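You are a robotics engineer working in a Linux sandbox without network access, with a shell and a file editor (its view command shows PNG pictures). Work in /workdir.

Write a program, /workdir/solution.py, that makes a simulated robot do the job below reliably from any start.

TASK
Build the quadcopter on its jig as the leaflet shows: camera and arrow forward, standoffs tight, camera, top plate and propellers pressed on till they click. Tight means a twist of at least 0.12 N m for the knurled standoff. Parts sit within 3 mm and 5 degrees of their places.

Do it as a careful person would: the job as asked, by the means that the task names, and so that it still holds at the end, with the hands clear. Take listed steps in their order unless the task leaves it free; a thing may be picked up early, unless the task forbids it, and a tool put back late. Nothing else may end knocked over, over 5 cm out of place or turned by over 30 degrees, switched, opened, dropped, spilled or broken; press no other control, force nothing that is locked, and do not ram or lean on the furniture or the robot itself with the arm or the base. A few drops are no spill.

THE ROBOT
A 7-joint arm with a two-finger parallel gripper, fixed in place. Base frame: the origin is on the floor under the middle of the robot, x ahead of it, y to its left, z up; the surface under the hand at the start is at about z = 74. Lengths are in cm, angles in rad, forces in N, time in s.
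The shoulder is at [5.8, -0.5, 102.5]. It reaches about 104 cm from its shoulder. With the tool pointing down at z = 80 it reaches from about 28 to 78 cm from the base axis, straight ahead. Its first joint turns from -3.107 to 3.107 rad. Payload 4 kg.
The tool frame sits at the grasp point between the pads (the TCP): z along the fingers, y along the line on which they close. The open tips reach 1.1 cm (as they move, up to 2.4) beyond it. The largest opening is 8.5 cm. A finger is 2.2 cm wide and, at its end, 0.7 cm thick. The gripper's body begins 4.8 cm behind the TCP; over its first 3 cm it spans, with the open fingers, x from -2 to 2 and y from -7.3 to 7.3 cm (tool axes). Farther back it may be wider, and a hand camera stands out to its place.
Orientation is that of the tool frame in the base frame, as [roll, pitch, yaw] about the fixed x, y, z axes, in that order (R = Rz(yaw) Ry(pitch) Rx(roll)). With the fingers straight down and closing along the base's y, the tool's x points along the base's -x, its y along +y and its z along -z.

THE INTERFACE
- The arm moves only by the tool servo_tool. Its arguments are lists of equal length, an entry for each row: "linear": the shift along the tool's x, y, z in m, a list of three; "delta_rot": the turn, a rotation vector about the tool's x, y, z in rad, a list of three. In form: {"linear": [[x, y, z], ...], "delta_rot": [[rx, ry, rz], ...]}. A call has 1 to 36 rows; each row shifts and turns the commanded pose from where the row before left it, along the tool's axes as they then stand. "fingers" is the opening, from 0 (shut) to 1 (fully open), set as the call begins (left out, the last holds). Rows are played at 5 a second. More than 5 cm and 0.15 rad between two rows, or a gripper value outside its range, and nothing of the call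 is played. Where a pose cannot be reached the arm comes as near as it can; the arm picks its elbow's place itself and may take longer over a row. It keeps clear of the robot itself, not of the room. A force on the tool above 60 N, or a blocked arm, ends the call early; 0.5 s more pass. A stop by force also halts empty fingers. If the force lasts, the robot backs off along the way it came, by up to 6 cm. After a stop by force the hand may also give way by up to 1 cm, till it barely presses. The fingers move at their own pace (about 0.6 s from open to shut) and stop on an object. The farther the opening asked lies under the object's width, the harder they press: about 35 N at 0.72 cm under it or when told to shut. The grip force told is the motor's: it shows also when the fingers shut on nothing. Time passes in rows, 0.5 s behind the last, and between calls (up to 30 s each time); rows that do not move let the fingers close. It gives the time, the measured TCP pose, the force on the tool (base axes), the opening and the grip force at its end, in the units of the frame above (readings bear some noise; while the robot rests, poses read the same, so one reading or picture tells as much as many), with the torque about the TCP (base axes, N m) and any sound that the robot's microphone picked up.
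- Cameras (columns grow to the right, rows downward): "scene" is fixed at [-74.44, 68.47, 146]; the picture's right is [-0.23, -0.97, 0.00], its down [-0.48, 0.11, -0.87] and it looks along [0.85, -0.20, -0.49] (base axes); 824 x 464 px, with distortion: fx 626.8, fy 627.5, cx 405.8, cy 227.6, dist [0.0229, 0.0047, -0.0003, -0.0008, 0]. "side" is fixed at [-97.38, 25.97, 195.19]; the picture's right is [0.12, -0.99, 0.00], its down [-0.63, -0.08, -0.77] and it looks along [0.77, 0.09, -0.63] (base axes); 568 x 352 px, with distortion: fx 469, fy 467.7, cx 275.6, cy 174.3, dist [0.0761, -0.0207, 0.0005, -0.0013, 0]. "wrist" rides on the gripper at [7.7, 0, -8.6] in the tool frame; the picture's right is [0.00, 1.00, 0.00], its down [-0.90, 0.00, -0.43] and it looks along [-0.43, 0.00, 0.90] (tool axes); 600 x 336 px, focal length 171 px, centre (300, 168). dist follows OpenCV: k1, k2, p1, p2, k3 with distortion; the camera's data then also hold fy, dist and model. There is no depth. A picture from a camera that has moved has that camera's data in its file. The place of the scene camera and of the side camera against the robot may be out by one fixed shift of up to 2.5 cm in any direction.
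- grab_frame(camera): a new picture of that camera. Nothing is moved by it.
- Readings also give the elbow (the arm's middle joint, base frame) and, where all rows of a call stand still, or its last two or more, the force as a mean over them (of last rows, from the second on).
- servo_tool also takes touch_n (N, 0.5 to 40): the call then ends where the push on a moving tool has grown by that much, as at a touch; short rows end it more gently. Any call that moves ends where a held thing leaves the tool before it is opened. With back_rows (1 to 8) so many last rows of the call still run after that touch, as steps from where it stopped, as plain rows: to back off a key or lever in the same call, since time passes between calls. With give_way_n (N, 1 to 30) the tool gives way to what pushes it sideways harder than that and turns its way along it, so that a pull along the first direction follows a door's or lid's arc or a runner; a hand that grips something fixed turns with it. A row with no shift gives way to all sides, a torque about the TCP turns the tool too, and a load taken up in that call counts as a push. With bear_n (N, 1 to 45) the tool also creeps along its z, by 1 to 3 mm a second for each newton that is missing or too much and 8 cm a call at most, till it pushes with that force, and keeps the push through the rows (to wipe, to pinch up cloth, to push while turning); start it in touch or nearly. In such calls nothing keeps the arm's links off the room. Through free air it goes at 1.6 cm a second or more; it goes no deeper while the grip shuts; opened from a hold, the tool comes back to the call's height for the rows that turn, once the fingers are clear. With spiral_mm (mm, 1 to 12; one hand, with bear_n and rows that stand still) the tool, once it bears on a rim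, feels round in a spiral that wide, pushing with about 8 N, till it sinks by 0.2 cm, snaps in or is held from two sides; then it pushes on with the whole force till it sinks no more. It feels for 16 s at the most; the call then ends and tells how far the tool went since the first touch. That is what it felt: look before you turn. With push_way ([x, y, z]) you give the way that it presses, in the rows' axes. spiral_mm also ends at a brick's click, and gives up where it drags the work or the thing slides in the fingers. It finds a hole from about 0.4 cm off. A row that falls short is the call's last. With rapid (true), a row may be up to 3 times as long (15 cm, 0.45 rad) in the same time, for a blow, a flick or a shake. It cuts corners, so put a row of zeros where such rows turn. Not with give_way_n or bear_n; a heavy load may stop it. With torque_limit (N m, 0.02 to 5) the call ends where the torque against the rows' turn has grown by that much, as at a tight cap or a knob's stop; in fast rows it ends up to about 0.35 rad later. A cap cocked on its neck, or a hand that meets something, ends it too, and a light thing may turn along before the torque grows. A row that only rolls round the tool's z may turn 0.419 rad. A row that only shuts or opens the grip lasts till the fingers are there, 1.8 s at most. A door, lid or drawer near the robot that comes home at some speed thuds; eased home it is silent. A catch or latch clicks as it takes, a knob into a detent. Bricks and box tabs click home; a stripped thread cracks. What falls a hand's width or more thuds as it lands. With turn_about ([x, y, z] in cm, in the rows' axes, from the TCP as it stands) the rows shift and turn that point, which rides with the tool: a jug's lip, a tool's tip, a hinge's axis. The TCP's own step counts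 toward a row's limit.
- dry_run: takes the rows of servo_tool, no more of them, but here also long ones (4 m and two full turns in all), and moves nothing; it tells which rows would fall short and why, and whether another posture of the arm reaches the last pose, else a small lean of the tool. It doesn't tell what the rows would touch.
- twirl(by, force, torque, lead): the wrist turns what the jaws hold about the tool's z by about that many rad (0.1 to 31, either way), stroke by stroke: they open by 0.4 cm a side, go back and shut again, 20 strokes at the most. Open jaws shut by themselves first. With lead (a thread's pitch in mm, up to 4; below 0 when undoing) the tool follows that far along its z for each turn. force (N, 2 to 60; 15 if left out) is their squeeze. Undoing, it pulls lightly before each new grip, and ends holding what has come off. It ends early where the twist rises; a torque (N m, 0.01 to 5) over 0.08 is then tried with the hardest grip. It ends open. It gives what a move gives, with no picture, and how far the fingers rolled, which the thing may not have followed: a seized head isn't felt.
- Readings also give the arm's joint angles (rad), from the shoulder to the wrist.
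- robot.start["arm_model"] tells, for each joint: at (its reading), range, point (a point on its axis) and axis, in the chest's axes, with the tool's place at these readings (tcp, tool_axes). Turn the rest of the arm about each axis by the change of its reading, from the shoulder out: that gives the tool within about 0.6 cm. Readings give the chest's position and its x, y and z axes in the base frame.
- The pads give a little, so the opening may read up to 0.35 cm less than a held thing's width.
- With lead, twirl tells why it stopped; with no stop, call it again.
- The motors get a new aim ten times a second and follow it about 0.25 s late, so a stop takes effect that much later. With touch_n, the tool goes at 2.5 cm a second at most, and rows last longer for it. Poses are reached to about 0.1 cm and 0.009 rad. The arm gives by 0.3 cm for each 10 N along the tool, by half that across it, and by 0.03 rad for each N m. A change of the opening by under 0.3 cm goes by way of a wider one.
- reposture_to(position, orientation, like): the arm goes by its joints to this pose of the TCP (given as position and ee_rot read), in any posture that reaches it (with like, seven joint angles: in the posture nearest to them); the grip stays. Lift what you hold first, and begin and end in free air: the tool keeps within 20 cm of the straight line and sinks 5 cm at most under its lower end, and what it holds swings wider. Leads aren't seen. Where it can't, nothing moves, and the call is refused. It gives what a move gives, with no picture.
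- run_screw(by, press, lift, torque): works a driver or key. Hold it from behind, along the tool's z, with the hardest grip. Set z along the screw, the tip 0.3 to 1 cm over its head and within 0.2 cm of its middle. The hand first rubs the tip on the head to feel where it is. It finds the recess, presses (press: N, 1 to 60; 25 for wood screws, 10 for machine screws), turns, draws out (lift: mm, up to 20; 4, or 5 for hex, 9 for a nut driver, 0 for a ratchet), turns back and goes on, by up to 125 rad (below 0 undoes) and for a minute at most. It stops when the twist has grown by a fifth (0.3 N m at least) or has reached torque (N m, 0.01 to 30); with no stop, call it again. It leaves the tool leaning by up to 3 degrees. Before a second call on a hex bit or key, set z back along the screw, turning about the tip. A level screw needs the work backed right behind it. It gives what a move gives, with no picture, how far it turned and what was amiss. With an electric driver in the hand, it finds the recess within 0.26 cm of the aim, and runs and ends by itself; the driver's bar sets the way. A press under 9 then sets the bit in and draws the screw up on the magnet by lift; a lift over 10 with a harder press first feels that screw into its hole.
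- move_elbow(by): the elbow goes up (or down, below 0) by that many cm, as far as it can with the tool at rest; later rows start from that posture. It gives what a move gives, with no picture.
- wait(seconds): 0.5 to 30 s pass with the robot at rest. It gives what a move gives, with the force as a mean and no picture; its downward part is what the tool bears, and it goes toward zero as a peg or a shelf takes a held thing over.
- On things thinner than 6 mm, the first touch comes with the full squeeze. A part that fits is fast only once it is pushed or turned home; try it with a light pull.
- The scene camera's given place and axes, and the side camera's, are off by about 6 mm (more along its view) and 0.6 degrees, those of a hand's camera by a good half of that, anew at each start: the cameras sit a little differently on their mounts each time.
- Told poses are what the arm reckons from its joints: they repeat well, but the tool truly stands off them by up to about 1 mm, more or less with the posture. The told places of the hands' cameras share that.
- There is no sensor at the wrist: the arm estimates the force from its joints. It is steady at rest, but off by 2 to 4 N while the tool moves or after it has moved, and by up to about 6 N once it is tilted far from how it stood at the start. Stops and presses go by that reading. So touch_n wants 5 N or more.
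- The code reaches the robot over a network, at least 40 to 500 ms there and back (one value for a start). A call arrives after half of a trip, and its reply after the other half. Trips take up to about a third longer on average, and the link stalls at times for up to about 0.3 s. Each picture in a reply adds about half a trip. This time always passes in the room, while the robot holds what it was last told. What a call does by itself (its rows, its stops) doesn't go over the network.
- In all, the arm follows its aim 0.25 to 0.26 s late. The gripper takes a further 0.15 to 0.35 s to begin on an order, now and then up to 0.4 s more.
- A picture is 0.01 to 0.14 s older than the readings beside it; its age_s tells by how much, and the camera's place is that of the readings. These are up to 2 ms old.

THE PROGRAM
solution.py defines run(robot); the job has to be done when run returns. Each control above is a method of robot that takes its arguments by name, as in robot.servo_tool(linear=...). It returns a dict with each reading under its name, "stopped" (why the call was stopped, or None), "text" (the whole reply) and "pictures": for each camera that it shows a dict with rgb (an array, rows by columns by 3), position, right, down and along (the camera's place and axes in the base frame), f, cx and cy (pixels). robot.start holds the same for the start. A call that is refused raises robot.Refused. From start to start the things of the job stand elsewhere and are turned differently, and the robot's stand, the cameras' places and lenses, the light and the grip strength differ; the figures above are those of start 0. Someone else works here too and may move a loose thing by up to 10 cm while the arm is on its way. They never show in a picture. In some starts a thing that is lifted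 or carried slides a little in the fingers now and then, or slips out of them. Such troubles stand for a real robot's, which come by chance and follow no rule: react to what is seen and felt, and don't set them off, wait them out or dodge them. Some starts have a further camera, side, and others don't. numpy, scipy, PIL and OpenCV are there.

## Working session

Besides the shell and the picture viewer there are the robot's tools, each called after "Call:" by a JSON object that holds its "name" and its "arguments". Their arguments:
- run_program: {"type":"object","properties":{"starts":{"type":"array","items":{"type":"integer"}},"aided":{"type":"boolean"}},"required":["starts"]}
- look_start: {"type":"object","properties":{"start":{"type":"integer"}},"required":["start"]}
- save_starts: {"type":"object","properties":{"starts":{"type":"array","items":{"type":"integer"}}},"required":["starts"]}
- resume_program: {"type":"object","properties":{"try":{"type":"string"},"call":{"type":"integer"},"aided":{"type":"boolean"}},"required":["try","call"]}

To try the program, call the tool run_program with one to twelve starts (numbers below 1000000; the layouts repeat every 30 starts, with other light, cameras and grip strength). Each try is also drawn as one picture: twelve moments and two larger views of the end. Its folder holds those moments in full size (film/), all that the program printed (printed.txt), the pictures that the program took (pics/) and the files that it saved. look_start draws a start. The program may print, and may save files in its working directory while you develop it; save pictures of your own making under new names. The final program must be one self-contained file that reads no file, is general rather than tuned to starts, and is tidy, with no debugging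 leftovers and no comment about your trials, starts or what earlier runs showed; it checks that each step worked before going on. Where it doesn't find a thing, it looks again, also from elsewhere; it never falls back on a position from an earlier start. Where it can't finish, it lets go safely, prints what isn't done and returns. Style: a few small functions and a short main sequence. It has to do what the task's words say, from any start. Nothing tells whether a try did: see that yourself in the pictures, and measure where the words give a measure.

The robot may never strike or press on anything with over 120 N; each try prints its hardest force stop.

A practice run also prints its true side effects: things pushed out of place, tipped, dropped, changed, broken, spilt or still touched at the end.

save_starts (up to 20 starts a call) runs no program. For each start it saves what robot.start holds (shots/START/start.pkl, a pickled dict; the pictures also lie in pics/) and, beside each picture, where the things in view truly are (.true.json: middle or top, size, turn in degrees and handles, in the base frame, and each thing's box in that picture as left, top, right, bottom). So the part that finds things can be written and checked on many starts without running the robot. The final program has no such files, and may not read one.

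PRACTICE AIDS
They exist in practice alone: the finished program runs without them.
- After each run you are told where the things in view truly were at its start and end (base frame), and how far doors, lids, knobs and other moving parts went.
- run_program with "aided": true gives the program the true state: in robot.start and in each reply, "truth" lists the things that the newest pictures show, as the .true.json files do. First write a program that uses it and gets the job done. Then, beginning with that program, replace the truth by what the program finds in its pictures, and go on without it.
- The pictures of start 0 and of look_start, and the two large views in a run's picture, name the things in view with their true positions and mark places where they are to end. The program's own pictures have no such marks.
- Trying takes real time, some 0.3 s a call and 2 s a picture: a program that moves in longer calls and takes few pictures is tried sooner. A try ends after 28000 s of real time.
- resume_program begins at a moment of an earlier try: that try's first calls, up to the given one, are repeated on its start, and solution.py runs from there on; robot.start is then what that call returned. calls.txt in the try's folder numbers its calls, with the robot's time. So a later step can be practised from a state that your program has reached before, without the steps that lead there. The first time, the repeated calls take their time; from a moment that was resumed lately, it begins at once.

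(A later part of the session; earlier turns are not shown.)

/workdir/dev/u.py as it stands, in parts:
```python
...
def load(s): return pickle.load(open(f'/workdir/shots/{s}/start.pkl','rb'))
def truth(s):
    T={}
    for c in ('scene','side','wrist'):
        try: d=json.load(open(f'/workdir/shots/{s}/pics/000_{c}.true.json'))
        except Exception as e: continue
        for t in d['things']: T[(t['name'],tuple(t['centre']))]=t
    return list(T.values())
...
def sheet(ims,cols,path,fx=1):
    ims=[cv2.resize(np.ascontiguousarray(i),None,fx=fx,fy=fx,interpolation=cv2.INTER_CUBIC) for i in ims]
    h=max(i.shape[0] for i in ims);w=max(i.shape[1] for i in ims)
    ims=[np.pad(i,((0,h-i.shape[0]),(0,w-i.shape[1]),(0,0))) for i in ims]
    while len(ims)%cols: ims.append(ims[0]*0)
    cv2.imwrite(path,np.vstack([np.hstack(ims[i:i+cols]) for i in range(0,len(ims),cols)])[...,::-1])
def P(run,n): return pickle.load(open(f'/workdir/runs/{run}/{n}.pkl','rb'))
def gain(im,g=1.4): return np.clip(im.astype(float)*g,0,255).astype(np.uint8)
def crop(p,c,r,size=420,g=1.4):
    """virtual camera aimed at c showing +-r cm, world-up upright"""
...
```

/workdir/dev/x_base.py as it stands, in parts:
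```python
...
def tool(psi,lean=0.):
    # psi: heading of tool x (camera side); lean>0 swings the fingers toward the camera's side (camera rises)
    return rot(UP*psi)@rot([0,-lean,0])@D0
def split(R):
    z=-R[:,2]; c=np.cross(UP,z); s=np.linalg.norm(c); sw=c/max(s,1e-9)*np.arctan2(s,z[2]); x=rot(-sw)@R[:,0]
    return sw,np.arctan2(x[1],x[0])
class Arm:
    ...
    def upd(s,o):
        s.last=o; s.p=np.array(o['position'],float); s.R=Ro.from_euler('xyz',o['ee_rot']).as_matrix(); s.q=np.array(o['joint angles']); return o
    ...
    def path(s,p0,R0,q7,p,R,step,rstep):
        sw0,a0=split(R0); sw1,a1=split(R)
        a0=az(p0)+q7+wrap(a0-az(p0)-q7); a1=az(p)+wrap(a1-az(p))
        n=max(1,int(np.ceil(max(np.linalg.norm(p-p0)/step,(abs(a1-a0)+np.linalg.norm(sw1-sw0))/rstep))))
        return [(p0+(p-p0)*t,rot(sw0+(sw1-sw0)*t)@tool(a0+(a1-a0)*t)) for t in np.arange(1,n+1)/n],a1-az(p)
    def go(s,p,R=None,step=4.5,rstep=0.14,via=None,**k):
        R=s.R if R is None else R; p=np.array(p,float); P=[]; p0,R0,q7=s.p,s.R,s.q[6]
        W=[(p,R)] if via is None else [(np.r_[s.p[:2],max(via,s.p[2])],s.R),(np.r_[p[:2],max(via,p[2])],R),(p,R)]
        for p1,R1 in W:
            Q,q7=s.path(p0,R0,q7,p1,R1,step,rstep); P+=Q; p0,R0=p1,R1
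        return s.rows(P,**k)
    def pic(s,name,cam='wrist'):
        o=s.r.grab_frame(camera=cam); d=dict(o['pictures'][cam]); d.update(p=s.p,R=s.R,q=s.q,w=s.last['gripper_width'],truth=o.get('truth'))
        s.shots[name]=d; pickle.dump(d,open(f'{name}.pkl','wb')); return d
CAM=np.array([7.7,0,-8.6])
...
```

View /workdir/start0/pics/000_scene.png

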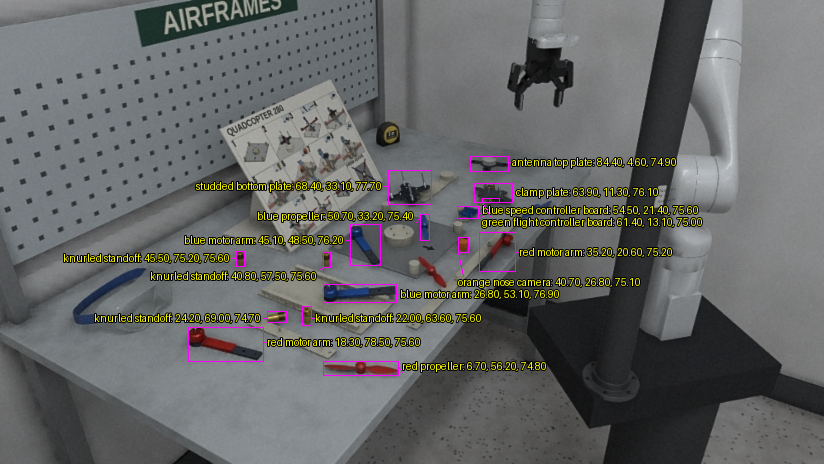

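```bash
cd /workdir; ls runs; ls runs/006_start0; cat shots/0/pics/000_scene.true.json | head -60; python3 -c "
import pickle
D,T,m=pickle.load(open('dev/dims.pkl','rb'))
for k in D: print(k,{a:round(float(b),2) for a,b in D[k].items()})
print(m)
"; cat solution.py | tail -40
```

```text
003_start0
004_start22
005_start0
005_start14
005_start21
005_start4
006_start0
006_start14
006_start21
006_start4
calls.txt
film
film.png
h0.pkl
h1.pkl
h2.pkl
h3.pkl
h4.pkl
h5.pkl
l0.pkl
l1.pkl
l2.pkl
l3.pkl
l4.pkl
l5.pkl
l6.pkl
l7.pkl
l8.pkl
l9.pkl
m0.pkl
m1.pkl
m2.pkl
m3.pkl
m4.pkl
m5.pkl
m6.pkl
m7.pkl
pics
printed.txt
solution.py
{"time_s": 0.0, "things": [{"name": "studded bottom plate", "centre": [68.4, 33.1, 77.7], "size": [9.0, 9.0, 4.9], "yaw": -45.0, "tilt": 13, "foot_top_z": [73.9, 81.5], "box": [388, 170, 431, 204]}, {"name": "red motor arm", "centre": [35.2, 20.6, 75.2], "size": [14.3, 3.2, 3.2], "yaw": -43.0, "tilt": 96, "foot_top_z": [73.0, 77.3], "box": [479, 232, 515, 271]}, {"name": "blue motor arm", "centre": [26.8, 53.1, 76.9], "size": [14.3, 3.2, 3.2], "yaw": 77.0, "tilt": 10, "foot_top_z": [74.4, 79.4], "box": [323, 284, 396, 302]}, {"name": "red motor arm", "centre": [18.3, 78.5, 75.6], "size": [14.3, 3.2, 3.2], "yaw": 56.0, "tilt": 0, "foot_top_z": [74.0, 77.2], "box": [188, 327, 263, 361]}, {"name": "blue motor arm", "centre": [45.1, 48.5, 76.2], "size": [14.3, 3.2, 3.2], "yaw": 10.0, "tilt": 0, "foot_top_z": [74.6, 77.8], "box": [350, 224, 380, 265]}, {"name": "clamp plate", "centre": [63.9, 11.3, 76.1], "size": [9.0, 11.5, 2.2], "yaw": 77.0, "tilt": 12, "foot_top_z": [73.5, 78.7], "box": [474, 183, 512, 202]}, {"name": "blue speed controller board", "centre": [54.5, 21.4, 75.6], "size": [3.7, 4.5, 0.8], "yaw": -45.0, "tilt": 0, "foot_top_z": [75.2, 76.0], "box":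 [457, 206, 478, 218]}, {"name": "green flight controller board", "centre": [61.4, 13.1, 75.0], "size": [3.7, 3.7, 0.8], "yaw": -59.0, "tilt": 18, "foot_top_z": [74.0, 76.0], "box": [482, 198, 499, 202]}, {"name": "knurled standoff", "centre": [22.0, 63.6, 75.6], "size": [1.6, 1.6, 3.2], "yaw": 86.0, "tilt": 0, "foot_top_z": [74.0, 77.2], "box": [302, 306, 311, 325]}, {"name": "knurled standoff", "centre": [45.5, 75.2, 75.6], "size": [1.6, 1.6, 3.2], "yaw": -13.0, "tilt": 0, "foot_top_z": [74.0, 77.2], "box": [236, 251, 244, 266]}, {"name": "knurled standoff", "centre": [40.8, 57.5, 75.6], "size": [1.6, 1.6, 3.2], "yaw": 144.0, "tilt": 0, "foot_top_z": [74.0, 77.2], "box": [323, 252, 330, 267]}, {"name": "knurled standoff", "centre": [24.2, 69.0, 74.7], "size": [1.6, 1.6, 3.2], "yaw": 1.0, "tilt": 90, "foot_top_z": [73.7, 75.8], "box": [267, 311, 286, 322]}, {"name": "orange nose camera", "centre": [40.7, 26.8, 75.1], "size": [1.9, 3.1, 2.2], "yaw": 58.0, "tilt": 0, "foot_top_z": [74.0, 76.2], "box": [458, 237, 468, 252]}, {"name": "antenna top plate", "centre": [84.4, 4.6, 74.9], "size": [8.6, 8.6, 1.8], "yaw": 16.0, "tilt": 0, "foot_top_z": [74.0, 75.7], "box": [470, 156, 508, 171]}, {"name": "red propeller", "centre": [6.7, 56.2, 74.8], "size": [12.7, 1.8, 1.7], "yaw": 70.0, "tilt": 0, "foot_top_z": [74.0, 75.7], "box": [323, 361, 398, 375]}, {"name": "blue propeller", "centre": [50.7, 33.2, 75.4], "size": [12.7, 1.8, 1.7], "yaw": -11.0, "tilt": 0, "foot_top_z": [74.6, 76.3], "box": [420, 214, 429, 240]}]}jig {'hr': 3.38, 'hz': 2.42, 'pr': 1.08, 'pz': 2.7, 'pd': 14.0, 'z': 0.56, 'a0': 6.29, 'a1': 7.8, 'a2': 9.27, 'aw': 0.37, 'ah': 1.05}
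bot {'r': 2.9, 'd': 4.48, 'l': 1.3, 't': 0.17}
clamp {'r': 2.93, 'd': 4.48, 'l': 1.32, 't': 0.1, 'n': 6.96, 'nw': 1.43, 'c': 5.59, 'ci': 1.0, 'co': 1.3, 'h1': 1.02, 'h2': 0.54, 'h3': 0.51}
top {'r': 2.61, 'd': 4.48, 'l': 1.12, 't': 0.11, 'pr': 1.99, 'h': 1.39}
arm {'x0': 1.37, 'w': 0.9, 't': 0.44, 's0': 6.5, 's1': 12.49, 'sw': 0.91, 'sh': 0.66, 'pr': 1.59, 'pt': 0.32, 'mr': 1.41, 'm0': 0.82, 'm1': 1.98, 'mt': 1.05, 'm2': 2.34, 'sz': 0.03}
so {'r': 0.8, 'r0': 0.59, 'h0': 1.76, 'h': 3.08}
cam {'a': 0.96, 'b': 0.88, 'h': 1.96, 'lr': 0.61, 'lx': 2.07, 'lz': 1.2}
esc {'a': 1.85, 'b': 1.85, 'z0': 0.02, 'z1': 0.31, 'sr': 0.35, 'h': 0.68, 'rx': 1.05, 'r0': 1.35, 'r1': 1.85, 'rh': 0.67, 'cx': 2.27, 'cr': 0.4, 'cz': 0.34, 'cl': 0.78, 'p': 1.52}
fc {'a': 1.86, 'b': 1.85, 'z0': 0.18, 'z1': 0.22, 'sr': 0.36, 'h': 0.64, 'rx': 1.05, 'r0': 1.34, 'r1': 1.85, 'rh': 0.72, 'rz': 0.72, 'p': 1.5, 'bx': 1.1, 'by': 0.78, 'bz': 0.71, 'a0': -1.02, 'a1': -0.01, 'a2': 1.02, 'aw': 0.28, 'ah': 0.74}
prop {'r': 0.9, 'h': 1.19, 'rt': 0.49, 'ht': 1.69, 'z': 0.4, 'w0': 0.39, 'w1': 0.79, 'w2': 0.66, 'w3': 0.46, 'w4': 0.13, 't0': 0.16, 't1': 0.25, 't2': 0.15, 't3': 0.08, 't4': 0.02, 'L': 6.35}
[[ 0.99999308 -0.00201089  0.00312893 -0.24679484]
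 [ 0.00203405  0.99997043 -0.00741585  0.32003819]
 [-0.00311392  0.00742216  0.99996761 -0.47741944]
 [ 0.          0.          0.          1.        ]]
        for i in range(0,len(L),36):
            o=s.upd(s.r.servo_tool(linear=L[i:i+36],delta_rot=D[i:i+36],**k))
        if 'reach' in o['text'] or o['stopped']: print('!!',o['stopped'],[l for l in o['text'].split('\n') if 'reach' in l],s.q)
        return o
    def path(s,p0,R0,q7,p,R,step,rstep):
        sw0,a0=split(R0); sw1,a1=split(R)
        a0=az(p0)+q7+wrap(a0-az(p0)-q7); a1=az(p)+wrap(a1-az(p))
        n=max(1,int(np.ceil(max(np.linalg.norm(p-p0)/step,(abs(a1-a0)+np.linalg.norm(sw1-sw0))/rstep))))
        return [(p0+(p-p0)*t,rot(sw0+(sw1-sw0)*t)@tool(a0+(a1-a0)*t)) for t in np.arange(1,n+1)/n],a1-az(p)
    def go(s,p,R=None,step=4.5,rstep=0.14,via=None,**k):
        R=s.R if R is None else R; p=np.array(p,float); P=[]; p0,R0,q7=s.p,s.R,s.q[6]
        W=[(p,R)] if via is None else [(np.r_[s.p[:2],max(via,s.p[2])],s.R),(np.r_[p[:2],max(via,p[2])],R),(p,R)]
        for p1,R1 in W:
            Q,q7=s.path(p0,R0,q7,p1,R1,step,rstep); P+=Q; p0,R0=p1,R1
        return s.rows(P,**k)
    def pic(s,name,cam='wrist'):
        o=s.r.grab_frame(camera=cam); d=dict(o['pictures'][cam]); d.update(p=s.p,R=s.R,q=s.q,w=s.last['gripper_width'],truth=o.get('truth'))
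        s.shots[name]=d; pickle.dump(d,open(f'{name}.pkl','wb')); return d
CAM=np.array([7.7,0,-8.6])
def view(target,psi,lean,ztcp,off=0.):
    # camera stands off cm (toward heading psi) from the target
    R=tool(psi,lean); c=R@CAM; p=np.array(target,float)+off*np.array([np.cos(psi),np.sin(psi),0])-c; p[2]=ztcp
    return p,R
def run(robot):
    a=Arm(robot)
    for i,d in enumerate([-50,-20,10,40,70,95]):
        u=np.array([np.cos(np.radians(d)),np.sin(np.radians(d)),0])
        a.go(np.array([6,0,104])+u*42,tool(np.radians(d)+2.2,0)); a.pic(f'h{i}')
    for i,d in enumerate([95,75,55,35,15,-5,-25,-45]):
        u=np.array([np.cos(np.radians(d)),np.sin(np.radians(d)),0])
        a.go(np.array([6,0,91])+u*50,tool(np.radians(d)+1.57,-.2)); a.pic(f'm{i}')
    if abs(robot.start['position'][0]-54.08)<.1:
        c=np.array([65.81,55.81,84.66]); n=np.array([-.5698,-.648,.5054]); bl=np.array([47.09,64.5,74.7]); br=np.array([78.8,36.82,74.97])
        r=(br-bl)/np.linalg.norm(br-bl); up=np.cross(n,r); up*=np.sign(up[2])
        a.go([45,35,95],tool(np.radians(228),0))
        for j,(s,h) in enumerate([(15,6),(26,6),(36,6),(36,14),(26,14),(15,14),(6,14),(15,22),(26,22),(36,22)]):
            R=tool(np.radians(228.7),-np.radians(50)); tg=bl+r*s+up*(h+5)
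            p=tg+n*3.0
            o=a.r.reposture_to(position=list(p),orientation=list(Ro.from_matrix(R).as_euler('xyz'))) if 0 else a.go(p,R)
            a.pic(f'l{j}')
```

```bash
cd /workdir/dev; cat > /tmp/v.py <<'E'
import sys; sys.path.insert(0,'/workdir/dev')
from u import *
import glob,os
print([os.path.basename(f) for f in sorted(glob.glob('/workdir/runs/004_start22/*.pkl'))])
ims=[gain(P('006_start0',f'h{i}')['rgb'],1.3) for i in range(6)]
sheet(ims,2,'/tmp/a.png',1.5)
D,T,m=pickle.load(open('dims.pkl','rb'))
L=[]
for k,r,c in(('bot',7,1),('clamp',7,0),('top',6,0),('arm',9,0),('so',3,1.5),('cam',3,1),('esc',3.5,0),('fc',3.5,0),('prop',7,0),('jig',6,2)):
    cc=T[k][:3,3]+[0,0,c]
    if k=='arm': cc=cc+T[k][:3,0]*8.5
    for j in(1,2): L.append(crop(P('004_start22',f'{k}{j}'),cc,r,360))
sheet(L,5,'/tmp/b.png')
E
python3 /tmp/v.py
```

```text
['arm0.pkl', 'arm1.pkl', 'arm2.pkl', 'arm3.pkl', 'arm4.pkl', 'arm5.pkl', 'arm6.pkl', 'bot0.pkl', 'bot1.pkl', 'bot2.pkl', 'bot3.pkl', 'bot4.pkl', 'bot5.pkl', 'cam0.pkl', 'cam1.pkl', 'cam2.pkl', 'cam3.pkl', 'cam4.pkl', 'cam5.pkl', 'clamp0.pkl', 'clamp1.pkl', 'clamp2.pkl', 'clamp3.pkl', 'clamp4.pkl', 'clamp5.pkl', 'clamp6.pkl', 'esc0.pkl', 'esc1.pkl', 'esc2.pkl', 'esc3.pkl', 'esc4.pkl', 'esc5.pkl', 'esc6.pkl', 'fc0.pkl', 'fc1.pkl', 'fc2.pkl', 'fc3.pkl', 'fc4.pkl', 'fc5.pkl', 'fc6.pkl', 'jig0.pkl', 'jig1.pkl', 'jig2.pkl', 'jig3.pkl', 'jig4.pkl', 'prop0.pkl', 'prop1.pkl', 'prop2.pkl', 'prop3.pkl', 'prop4.pkl', 'prop5.pkl', 'prop6.pkl', 'so0.pkl', 'so1.pkl', 'so2.pkl', 'so3.pkl', 'so4.pkl', 'so5.pkl', 'so6.pkl', 'top0.pkl', 'top1.pkl', 'top2.pkl', 'top3.pkl', 'top4.pkl', 'top5.pkl', 'top6.pkl']
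```

View /tmp/a.png

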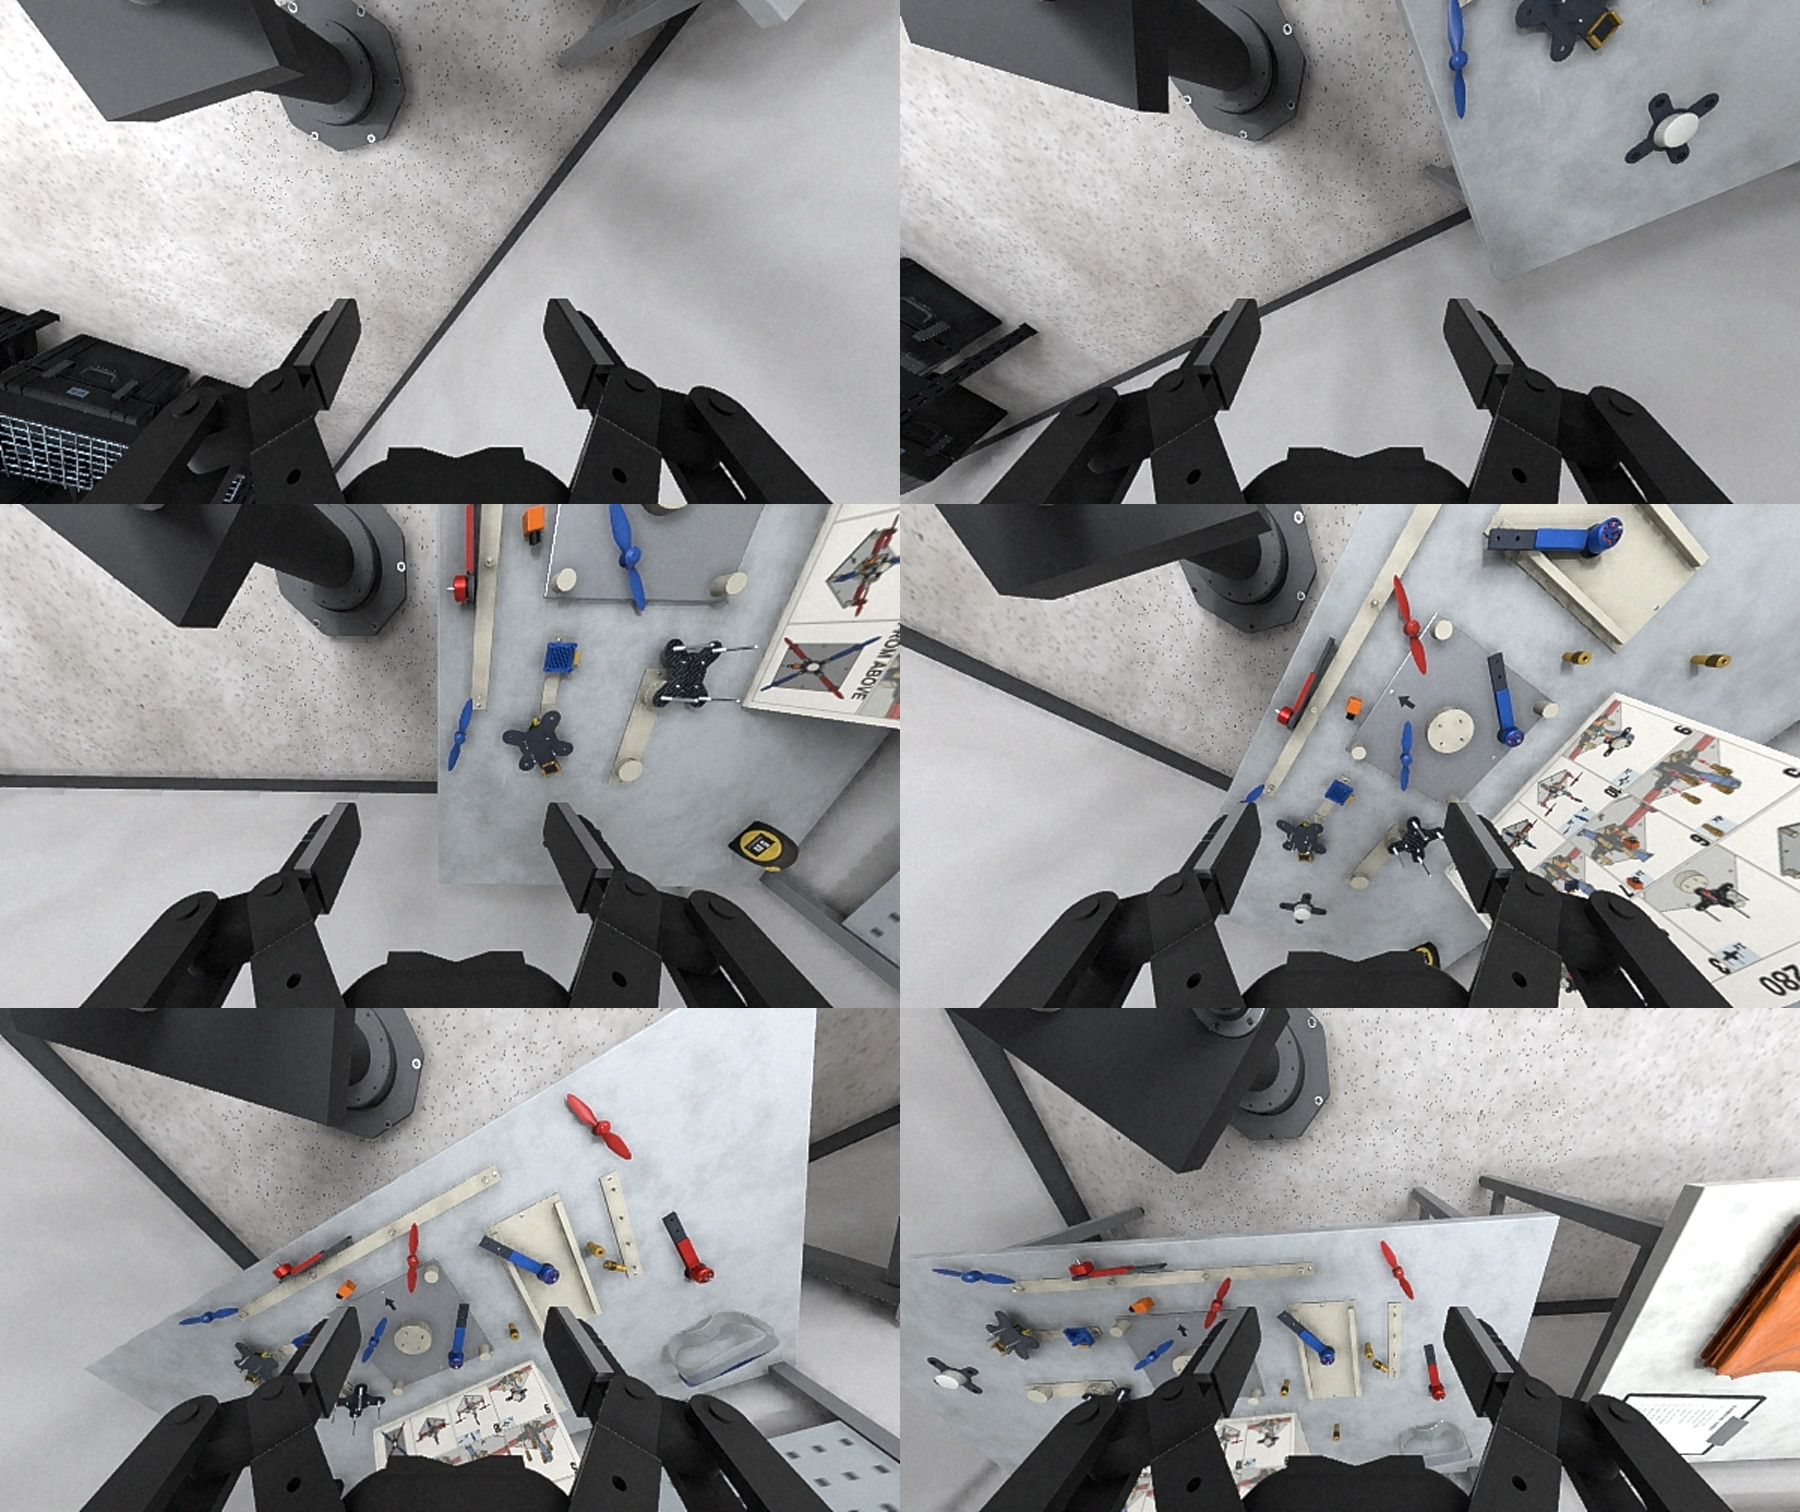

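View /tmp/b.png

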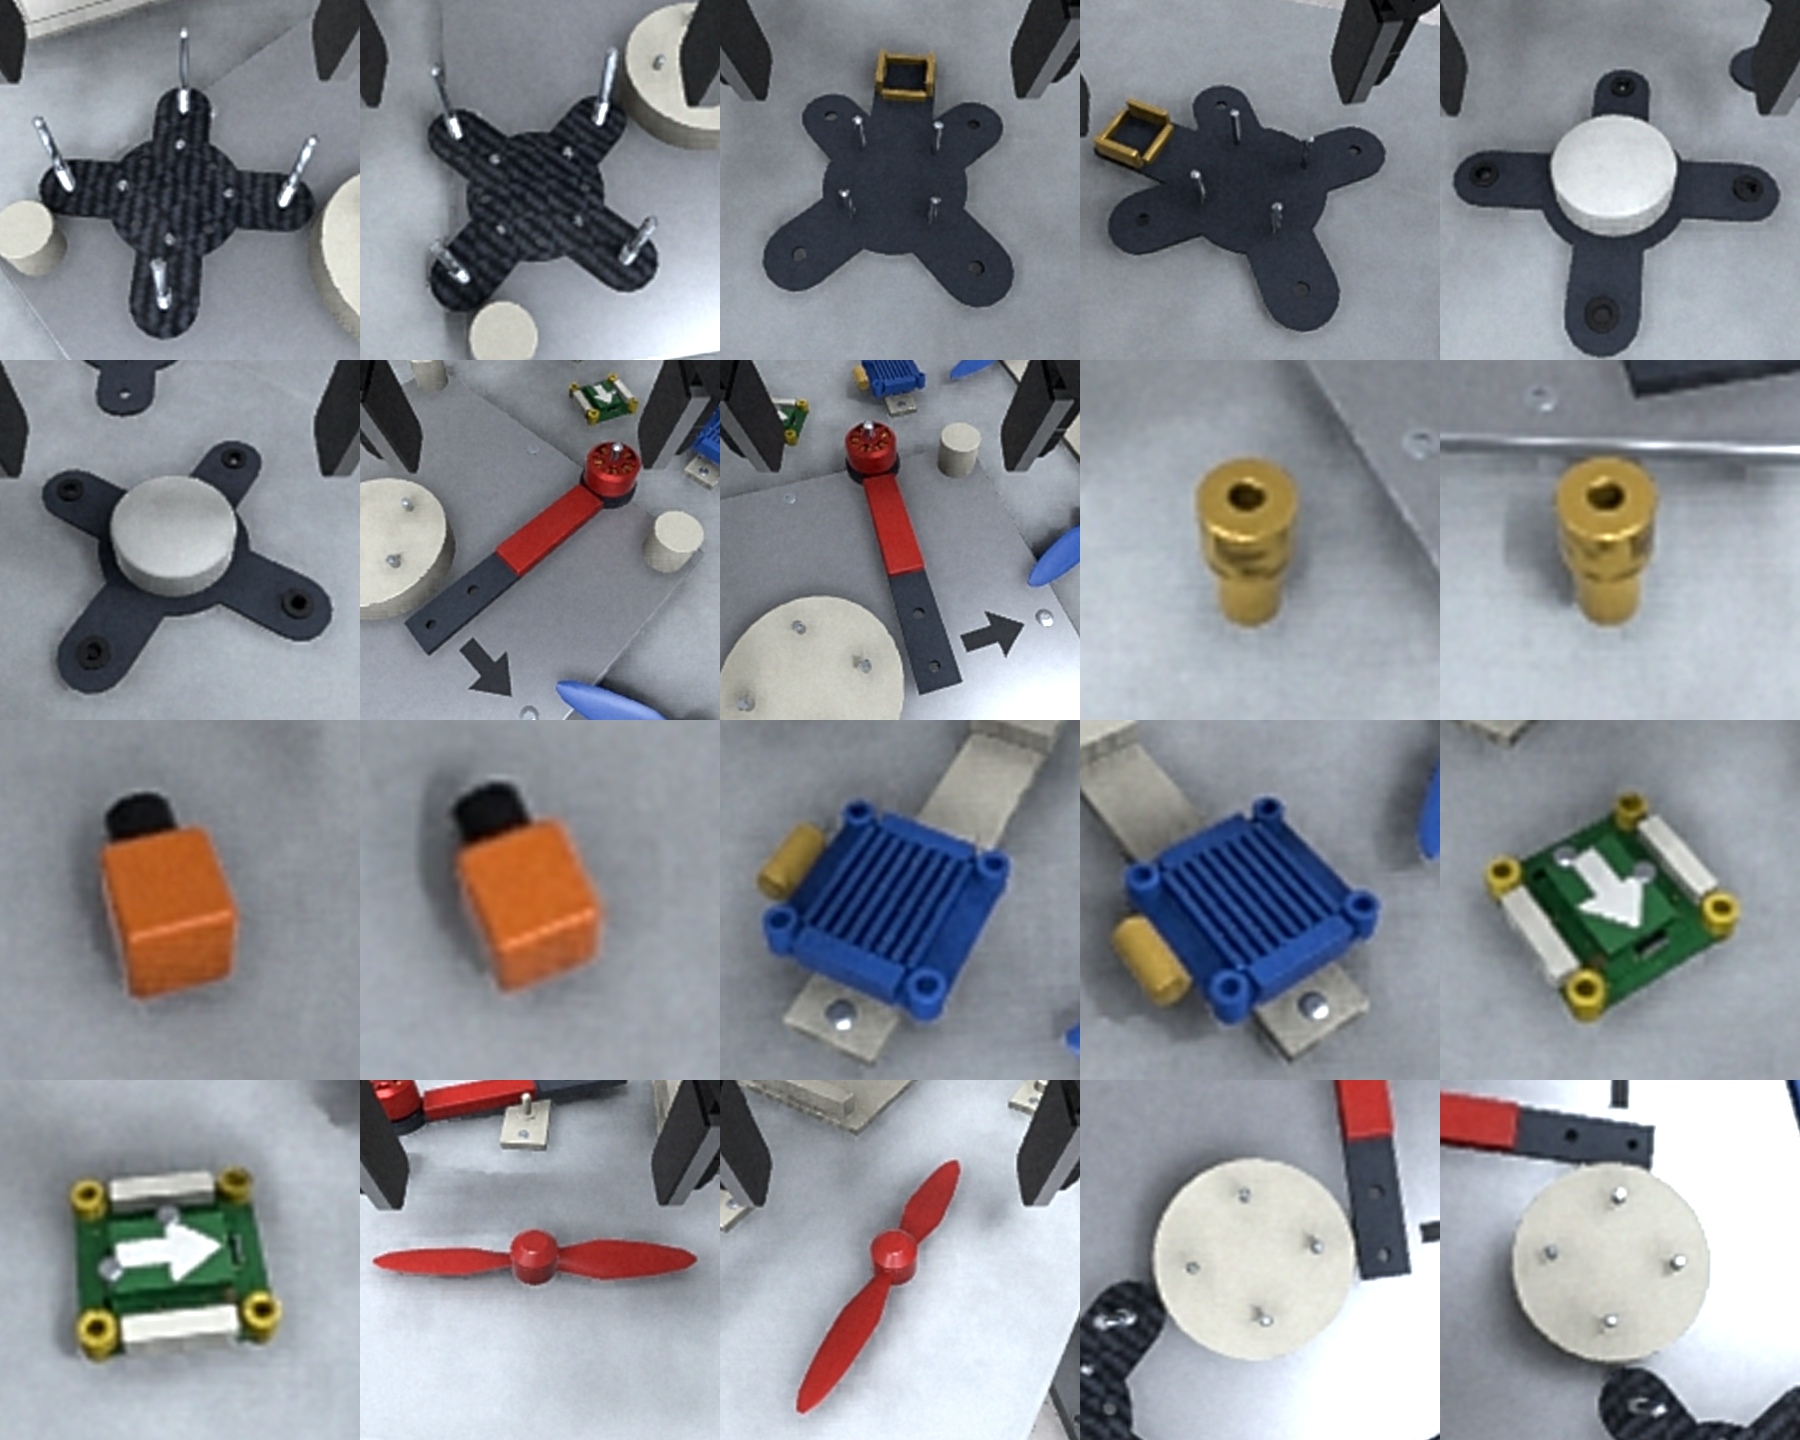

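```bash
cd /workdir/dev; cat > /tmp/v.py <<'E'
import sys; sys.path.insert(0,'/workdir/dev')
from u import *
s=load(22); print(s['arm_model']); print([k for k in s])
for st in range(30):
    o=[]
    for t in truth(st):
        c=np.array(t['centre']); r=np.hypot(c[0]-6,c[1]); a=np.degrees(np.arctan2(c[1],c[0]-6))
        if r>70 or r<30: o.append(f"{t['name'].split()[-1]}{'' if 'plate' not in t['name'] else t['name'][0]} r{r:.0f} rel{(t['yaw']-a+90)%180-90:.0f} t{t.get('tilt',0)}")
    print(st,'; '.join(o))
E
python3 /tmp/v.py; ls /workdir/runs/006_start0/film; cat /workdir/runs/006_start0/calls.txt | head -8
```

```text
{'at': [1.06116, 0.27803, -0.0171, 1.53153, 0.00524, 1.33448, 2.06298], 'range': [[-3.05433, 3.05433], [-2.19911, 2.19911], [-3.05433, 3.05433], [0.03491, 2.53073], [-3.05433, 3.05433], [-2.04204, 2.04204], [-3.05433, 3.05433]], 'point': [[6.0, 0.0, -12.84], [6.47, -0.26, 0.0], [9.84, 4.47, 20.23], [12.1, 9.81, 40.46], [21.1, 27.96, 35.54], [25.95, 37.04, 33.03], [25.92, 37.01, 16.29]], 'axis': [[0.0, 0.0, 1.0], [-0.8729, 0.4879, 0.0], [-0.1339, -0.2396, -0.9616], [-0.8808, 0.4734, 0.0047], [-0.459, -0.8564, 0.2364], [-0.8814, 0.4723, -0.0005], [0.0007, 0.0023, 1.0]], 'slides': [False, False, False, False, False, False, False], 'tcp': [25.91, 36.98, 2.08], 'tool_axes': [[-1.0, -0.0003, 0.0007], [-0.0003, 1.0, -0.0023], [-0.0007, -0.0023, -1.0]]}
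['stopped', 'text', 'time_s', 'position', 'ee_rot', 'contact_force', 'ft_torque', 'gripper_width', 'grip_force', 'joint angles', 'elbow', 'chest position', 'chest axes', 'pictures', 'arm_model']
0 plates r71 rel-73 t13; arm r79 rel-25 t0; standoff r85 rel-75 t0; standoff r71 rel-74 t90; platea r79 rel13 t0
1 plates r75 rel-59 t15; standoff r77 rel67 t0
2 plates r79 rel-46 t4; arm r73 rel75 t3; arm r80 rel62 t7; standoff r74 rel-3 t0; platea r70 rel-29 t0
3 arm r73 rel27 t0; arm r78 rel78 t0; platec r73 rel-50 t3; camera r87 rel-74 t0
4 platec r76 rel-68 t2; platea r76 rel-80 t0
5 plates r76 rel-38 t11; arm r73 rel48 t9; standoff r71 rel-52 t0
6 plates r78 rel-64 t0; arm r74 rel52 t7; standoff r79 rel83 t0; standoff r73 rel-21 t0
7 arm r84 rel-44 t0; arm r75 rel64 t0; standoff r82 rel59 t0; standoff r82 rel16 t0
8 arm r74 rel-18 t0; propeller r30 rel63 t0
9 arm r75 rel38 t0; platec r80 rel-83 t3; standoff r73 rel-61 t0; standoff r77 rel-30 t0
10 camera r84 rel39 t0; platea r78 rel-74 t0
11 arm r82 rel63 t0; arm r72 rel6 t0; arm r71 rel69 t0; standoff r85 rel66 t0; standoff r84 rel-27 t0; camera r71 rel69 t0
12 arm r79 rel21 t0; platec r73 rel23 t10; standoff r81 rel-47 t0
13 standoff r74 rel-62 t0
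14 standoff r75 rel-49 t0; platea r72 rel39 t0; propeller r28 rel62 t25; propeller r28 rel-10 t0
15 arm r75 rel-76 t2; platec r73 rel51 t5; standoff r75 rel55 t0; camera r71 rel-55 t0; platea r83 rel-55 t0
16 arm r73 rel-45 t0; arm r73 rel-65 t9; standoff r84 rel-27 t0; standoff r76 rel63 t0; camera r73 rel-57 t0; platea r81 rel50 t0
17 arm r79 rel-46 t0; platec r71 rel-72 t15; standoff r84 rel-27 t0; standoff r75 rel19 t0
18 standoff r79 rel59 t0; standoff r75 rel21 t0; camera r81 rel79 t0
19 standoff r72 rel35 t0; platea r78 rel21 t0; propeller r30 rel-64 t0
20 arm r78 rel63 t0; platec r73 rel-24 t0; standoff r73 rel-75 t0; platea r90 rel72 t0
21 platec r70 rel86 t18; standoff r76 rel43 t0; standoff r76 rel-26 t0
22 arm r77 rel54 t6; standoff r81 rel-5 t0; camera r75 rel50 t0
23 arm r71 rel71 t0; arm r75 rel83 t11; platec r85 rel-25 t4; standoff r87 rel8 t0; standoff r72 rel-11 t0
24 arm r78 rel90 t0; platec r70 rel56 t3
25 arm r75 rel52 t0; standoff r82 rel-22 t0; standoff r81 rel-68 t0; propeller r75 rel-58 t0
26 arm r82 rel-55 t0; platec r76 rel34 t3; standoff r71 rel58 t0; standoff r87 rel54 t0; standoff r73 rel-76 t0
27 arm r83 rel21 t9; arm r71 rel38 t7; arm r70 rel-13 t5; platec r75 rel13 t3; standoff r84 rel56 t0
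28 standoff r84 rel-59 t0; standoff r76 rel-84 t0; standoff r82 rel-53 t0
29 arm r75 rel75 t0
00_0s.png
01_6s.png
02_11s.png
03_17s.png
04_22s.png
05_27s.png
06_33s.png
07_38s.png
08_50s.png
09_61s.png
10_66s.png
11_66s.png
1 3.3 s servo_tool
2 3.4 s grab_frame
3 5.7 s servo_tool
4 5.8 s grab_frame
5 7.4 s servo_tool
6 7.4 s grab_frame
7 9.0 s servo_tool
8 9.1 s grab_frame
```

```bash
cd /workdir/dev; cat > /tmp/x1.py <<'E'
def show(t,o): print(t,'|',o['stopped'],o['time_s'],o['position'],o['ee_rot'],o['contact_force'],o['gripper_width'],o['grip_force'],np.round(o['joint angles'],2))
def run(robot):
    a=Arm(robot); J=np.array([36.64,43.77,74.]); A=np.arctan2(43.77,30.64)
    o=robot.move_elbow(by=30); show('elbow',a.upd(o)); print(o['text'])
    o=robot.dry_run(linear=[[0,0,.05],[-.5,0,0]],delta_rot=[[0,0,0],[0,0,0]]); print({k:v for k,v in o.items() if k!='pictures'})
    o=robot.dry_run(linear=[[0,0,.05]],delta_rot=[[0,0,0]]); print({k:v for k,v in o.items() if k!='pictures'})
    o=robot.dry_run(linear=[[0,0,0]],delta_rot=[[0,0,-3.]]); print({k:v for k,v in o.items() if k!='pictures'})
    n=0
    for h,lean,z in[(-2.6,0,88),(-1.6,.35,90),(-1.6,-.4,86),(0,0,92),(0,-.35,86),(1.6,-.4,86),(1.6,.35,90),(2.6,0,88),(2.6,-.5,86)]:
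        R=tool(A+h,lean); c=R@CAM; d=R@np.array([-.43,0,.9]); 
        p=J+[0,0,2]-d*(z+c[2]-76)/-d[2]-c
        o=a.go(p,R); show(f'err {np.round(a.p-p,3)} {np.round(Ro.from_matrix(a.R@R.T).as_rotvec(),4)}',o); a.pic(f'j{n}'); n+=1
    # free spot in front of the jig plate's right side
    s=np.array([45.,5.,80.]); R=tool(1.57); a.go(s,R,via=88)
    for i in range(3):
        o=a.go(s,R); show(f'again {np.round(a.p-s,3)} {np.round(Ro.from_matrix(a.R@R.T).as_rotvec(),4)}',o)
    for d in([.03,0,0],[0,.05,0],[-.1,0,0]):
        t=a.p+d; o=a.go(t,R); show(f'small {d} {np.round(a.p-t,3)}',o)
    s=np.array([58.,25.,80.]);a.go(s,R,via=86)
    for w in(1,.75,.5,.25,0):
        o=a.go(np.r_[s[:2],77.2],R,fingers=w); show(f'w {w}',a.upd(robot.wait(seconds=.6))); a.pic(f'f{int(w*100)}')
        o=a.go(np.r_[s[:2],74.5],R,step=.1,touch_n=6); show('touch',o)
        if w==1: print(o['text'])
        show('wait',a.upd(robot.wait(seconds=.5)))
        for k in range(3):
            o=a.go(a.p-[0,0,.15],R); show('push',o)
E
cat x_base.py /tmp/x1.py > ../solution.py
```

```text
(no output)
```

Call:
{"name": "run_program", "arguments": {"starts": [22], "aided": true}}

```text
start 22: the program ran to its end; ended at 102 s after 70 calls; force stops 0; side effects: none; picture: runs/007_start22/film.png
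truly, at the start (base frame, cm): studded bottom plate middle [39.3, 52.4, 77.0], turned -137.0 degrees; red motor arm middle [37.2, 36.2, 76.2], turned -47.0 degrees; blue motor arm middle [25.3, 42.9, 76.2], turned -119.0 degrees; red motor arm middle [2.2, 67.7, 76.1], turned 153.0 degrees; blue motor arm middle [14.5, 76.6, 76.4], turned 138.0 degrees; clamp plate middle [62.1, 1.1, 75.1], turned 37.0 degrees; blue speed controller board middle [43.9, 25.0, 75.6], turned -45.0 degrees; green flight controller board middle [49.0, 31.5, 74.4], turned -68.0 degrees; knurled standoff middle [24.9, 52.9, 75.6], turned 120.0 degrees; knurled standoff middle [-5.4, 66.3, 75.6], turned -139.0 degrees; knurled standoff middle [28.6, 77.9, 75.6], turned -111.0 degrees; knurled standoff middle [15.5, 60.4, 76.1], turned -121.0 degrees; orange nose camera middle [77.7, 21.4, 75.1], turned 67.0 degrees; antenna top plate middle [60.6, 14.7, 74.9], turned -83.0 degrees; red propeller middle [-3.1, 58.0, 74.8], turned -40.0 degrees; blue propeller middle [27.7, 29.6, 75.0], turned 65.0 degrees
truly, at the end (base frame, cm): studded bottom plate middle [39.3, 52.4, 77.0], turned -137.0 degrees; red motor arm middle [37.2, 36.2, 76.2], turned -47.0 degrees; blue motor arm middle [25.3, 42.9, 76.2], turned -119.0 degrees; red motor arm middle [2.2, 67.7, 76.1], turned 153.0 degrees; blue motor arm middle [14.5, 76.6, 76.4], turned 138.0 degrees; clamp plate middle [62.1, 1.1, 75.1], turned 37.0 degrees; blue speed controller board middle [43.9, 25.0, 75.6], turned -45.0 degrees; green flight controller board middle [49.0, 31.5, 74.4], turned -68.0 degrees; knurled standoff middle [24.9, 52.9, 75.6], turned 120.0 degrees; knurled standoff middle [-5.4, 66.3, 75.6], turned -139.0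 degrees; knurled standoff middle [28.6, 77.9, 75.6], turned -111.0 degrees; knurled standoff middle [15.5, 60.4, 76.1], turned -121.0 degrees; orange nose camera middle [77.7, 21.4, 75.1], turned 67.0 degrees; antenna top plate middle [60.6, 14.7, 74.9], turned -83.0 degrees; red propeller middle [-3.1, 58.0, 74.8], turned -40.0 degrees; blue propeller middle [27.7, 29.6, 75.0], turned 65.0 degrees
142, -0.003, 1.564] [-0.6, -0.9, 4.2] 4.24 0.8 [ 0.6   0.94  0.3   1.36 -0.31  0.89  1.34]
push | None 81.4 [57.91, 24.95, 76.38] [3.133, -0.007, 1.571] [-0.6, -1.0, 5.3] 4.29 0.3 [ 0.6   0.93  0.3   1.37 -0.31  0.87  1.35]
w 0.25 | None 84.3 [57.88, 25.03, 76.79] [-3.134, 0.003, 1.571] [-0.9, 1.3, 0.0] 2.16 0.0 [ 0.61  0.94  0.3   1.34 -0.3   0.91  1.34]
!! stopped in row 9: the force on the tool changed by as much as was asked; the commanded pose now lies on the row's line, as far along as the tool got [] [ 0.6    0.944  0.295  1.342 -0.304  0.906  1.339]
touch | stopped in row 9: the force on the tool changed by as much as was asked; the commanded pose now lies on the row's line, as far along as the tool got 87.3 [57.99, 25.05, 76.31] [-3.134, 0.003, 1.571] [-1.3, 2.0, 1.1] 2.16 0.1 [ 0.6   0.94  0.3   1.34 -0.3   0.91  1.34]
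wait | None 88.6 [57.99, 25.05, 76.31] [-3.134, 0.003, 1.571] [-1.0, 1.7, 0.9] 2.16 0.0 [ 0.6   0.94  0.3   1.34 -0.3   0.91  1.34]
push | None 89.5 [58.02, 25.06, 76.3] [3.139, 0.007, 1.571] [-1.7, 1.4, 3.8] 2.16 0.1 [ 0.61  0.94  0.3   1.35 -0.3   0.9   1.34]
push | None 90.5 [58.03, 25.04, 76.3] [-3.138, -0.002, 1.571] [-2.1, -0.8, 4.9] 2.16 0.3 [ 0.6   0.94  0.29  1.35 -0.3   0.9   1.34]
push | None 91.5 [58.03, 25.05, 76.29] [-3.142, 0.0, 1.569] [-2.9, -0.7, 8.6] 2.16 0.2 [ 0.6   0.94  0.29  1.35 -0.3   0.9   1.34]
w 0 | None 94.5 [57.88, 25.0, 76.69] [-3.14, 0.0, 1.569] [-1.1, 0.6, 0.1] 0.0 29.7 [ 0.6   0.93  0.29  1.35 -0.3   0.9   1.34]
!! stopped in row 10: the force on the tool changed by as much as was asked; the commanded pose now lies on the row's line, as far along as the tool got [] [ 0.597  0.941  0.288  1.353 -0.298  0.894  1.335]
touch | stopped in row 10: the force on the tool changed by as much as was asked; the commanded pose now lies on the row's line, as far along as the tool got 97.7 [57.95, 24.91, 76.27] [-3.14, 0.002, 1.569] [-2.1, 0.1, 0.7] 0.0 29.1 [ 0.6   0.94  0.29  1.35 -0.3   0.89  1.34]
wait | None 99.0 [57.98, 24.93, 76.27] [-3.14, 0.0, 1.569] [-1.5, 0.8, 0.3] 0.0 29.3 [ 0.6   0.94  0.29  1.35 -0.3   0.89  1.34]
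push | None 99.9 [57.98, 24.93, 76.27] [-3.142, 0.0, 1.569] [-1.9, 0.3, 3.6] 0.0 29.6 [ 0.6   0.94  0.29  1.35 -0.3   0.89  1.34]
push | None 100.9 [57.98, 24.93, 76.27] [-3.142, 0.0, 1.569] [-2.6, 0.1, 5.6] 0.0 29.3 [ 0.6   0.94  0.29  1.35 -0.3   0.89  1.34]
push | None 101.9 [57.98, 24.93, 76.27] [-3.142, 0.0, 1.569] [-3.5, -0.6, 8.6] 0.0 30.2 [ 0.6   0.94  0.29  1.35 -0.3   0.89  1.34]
```

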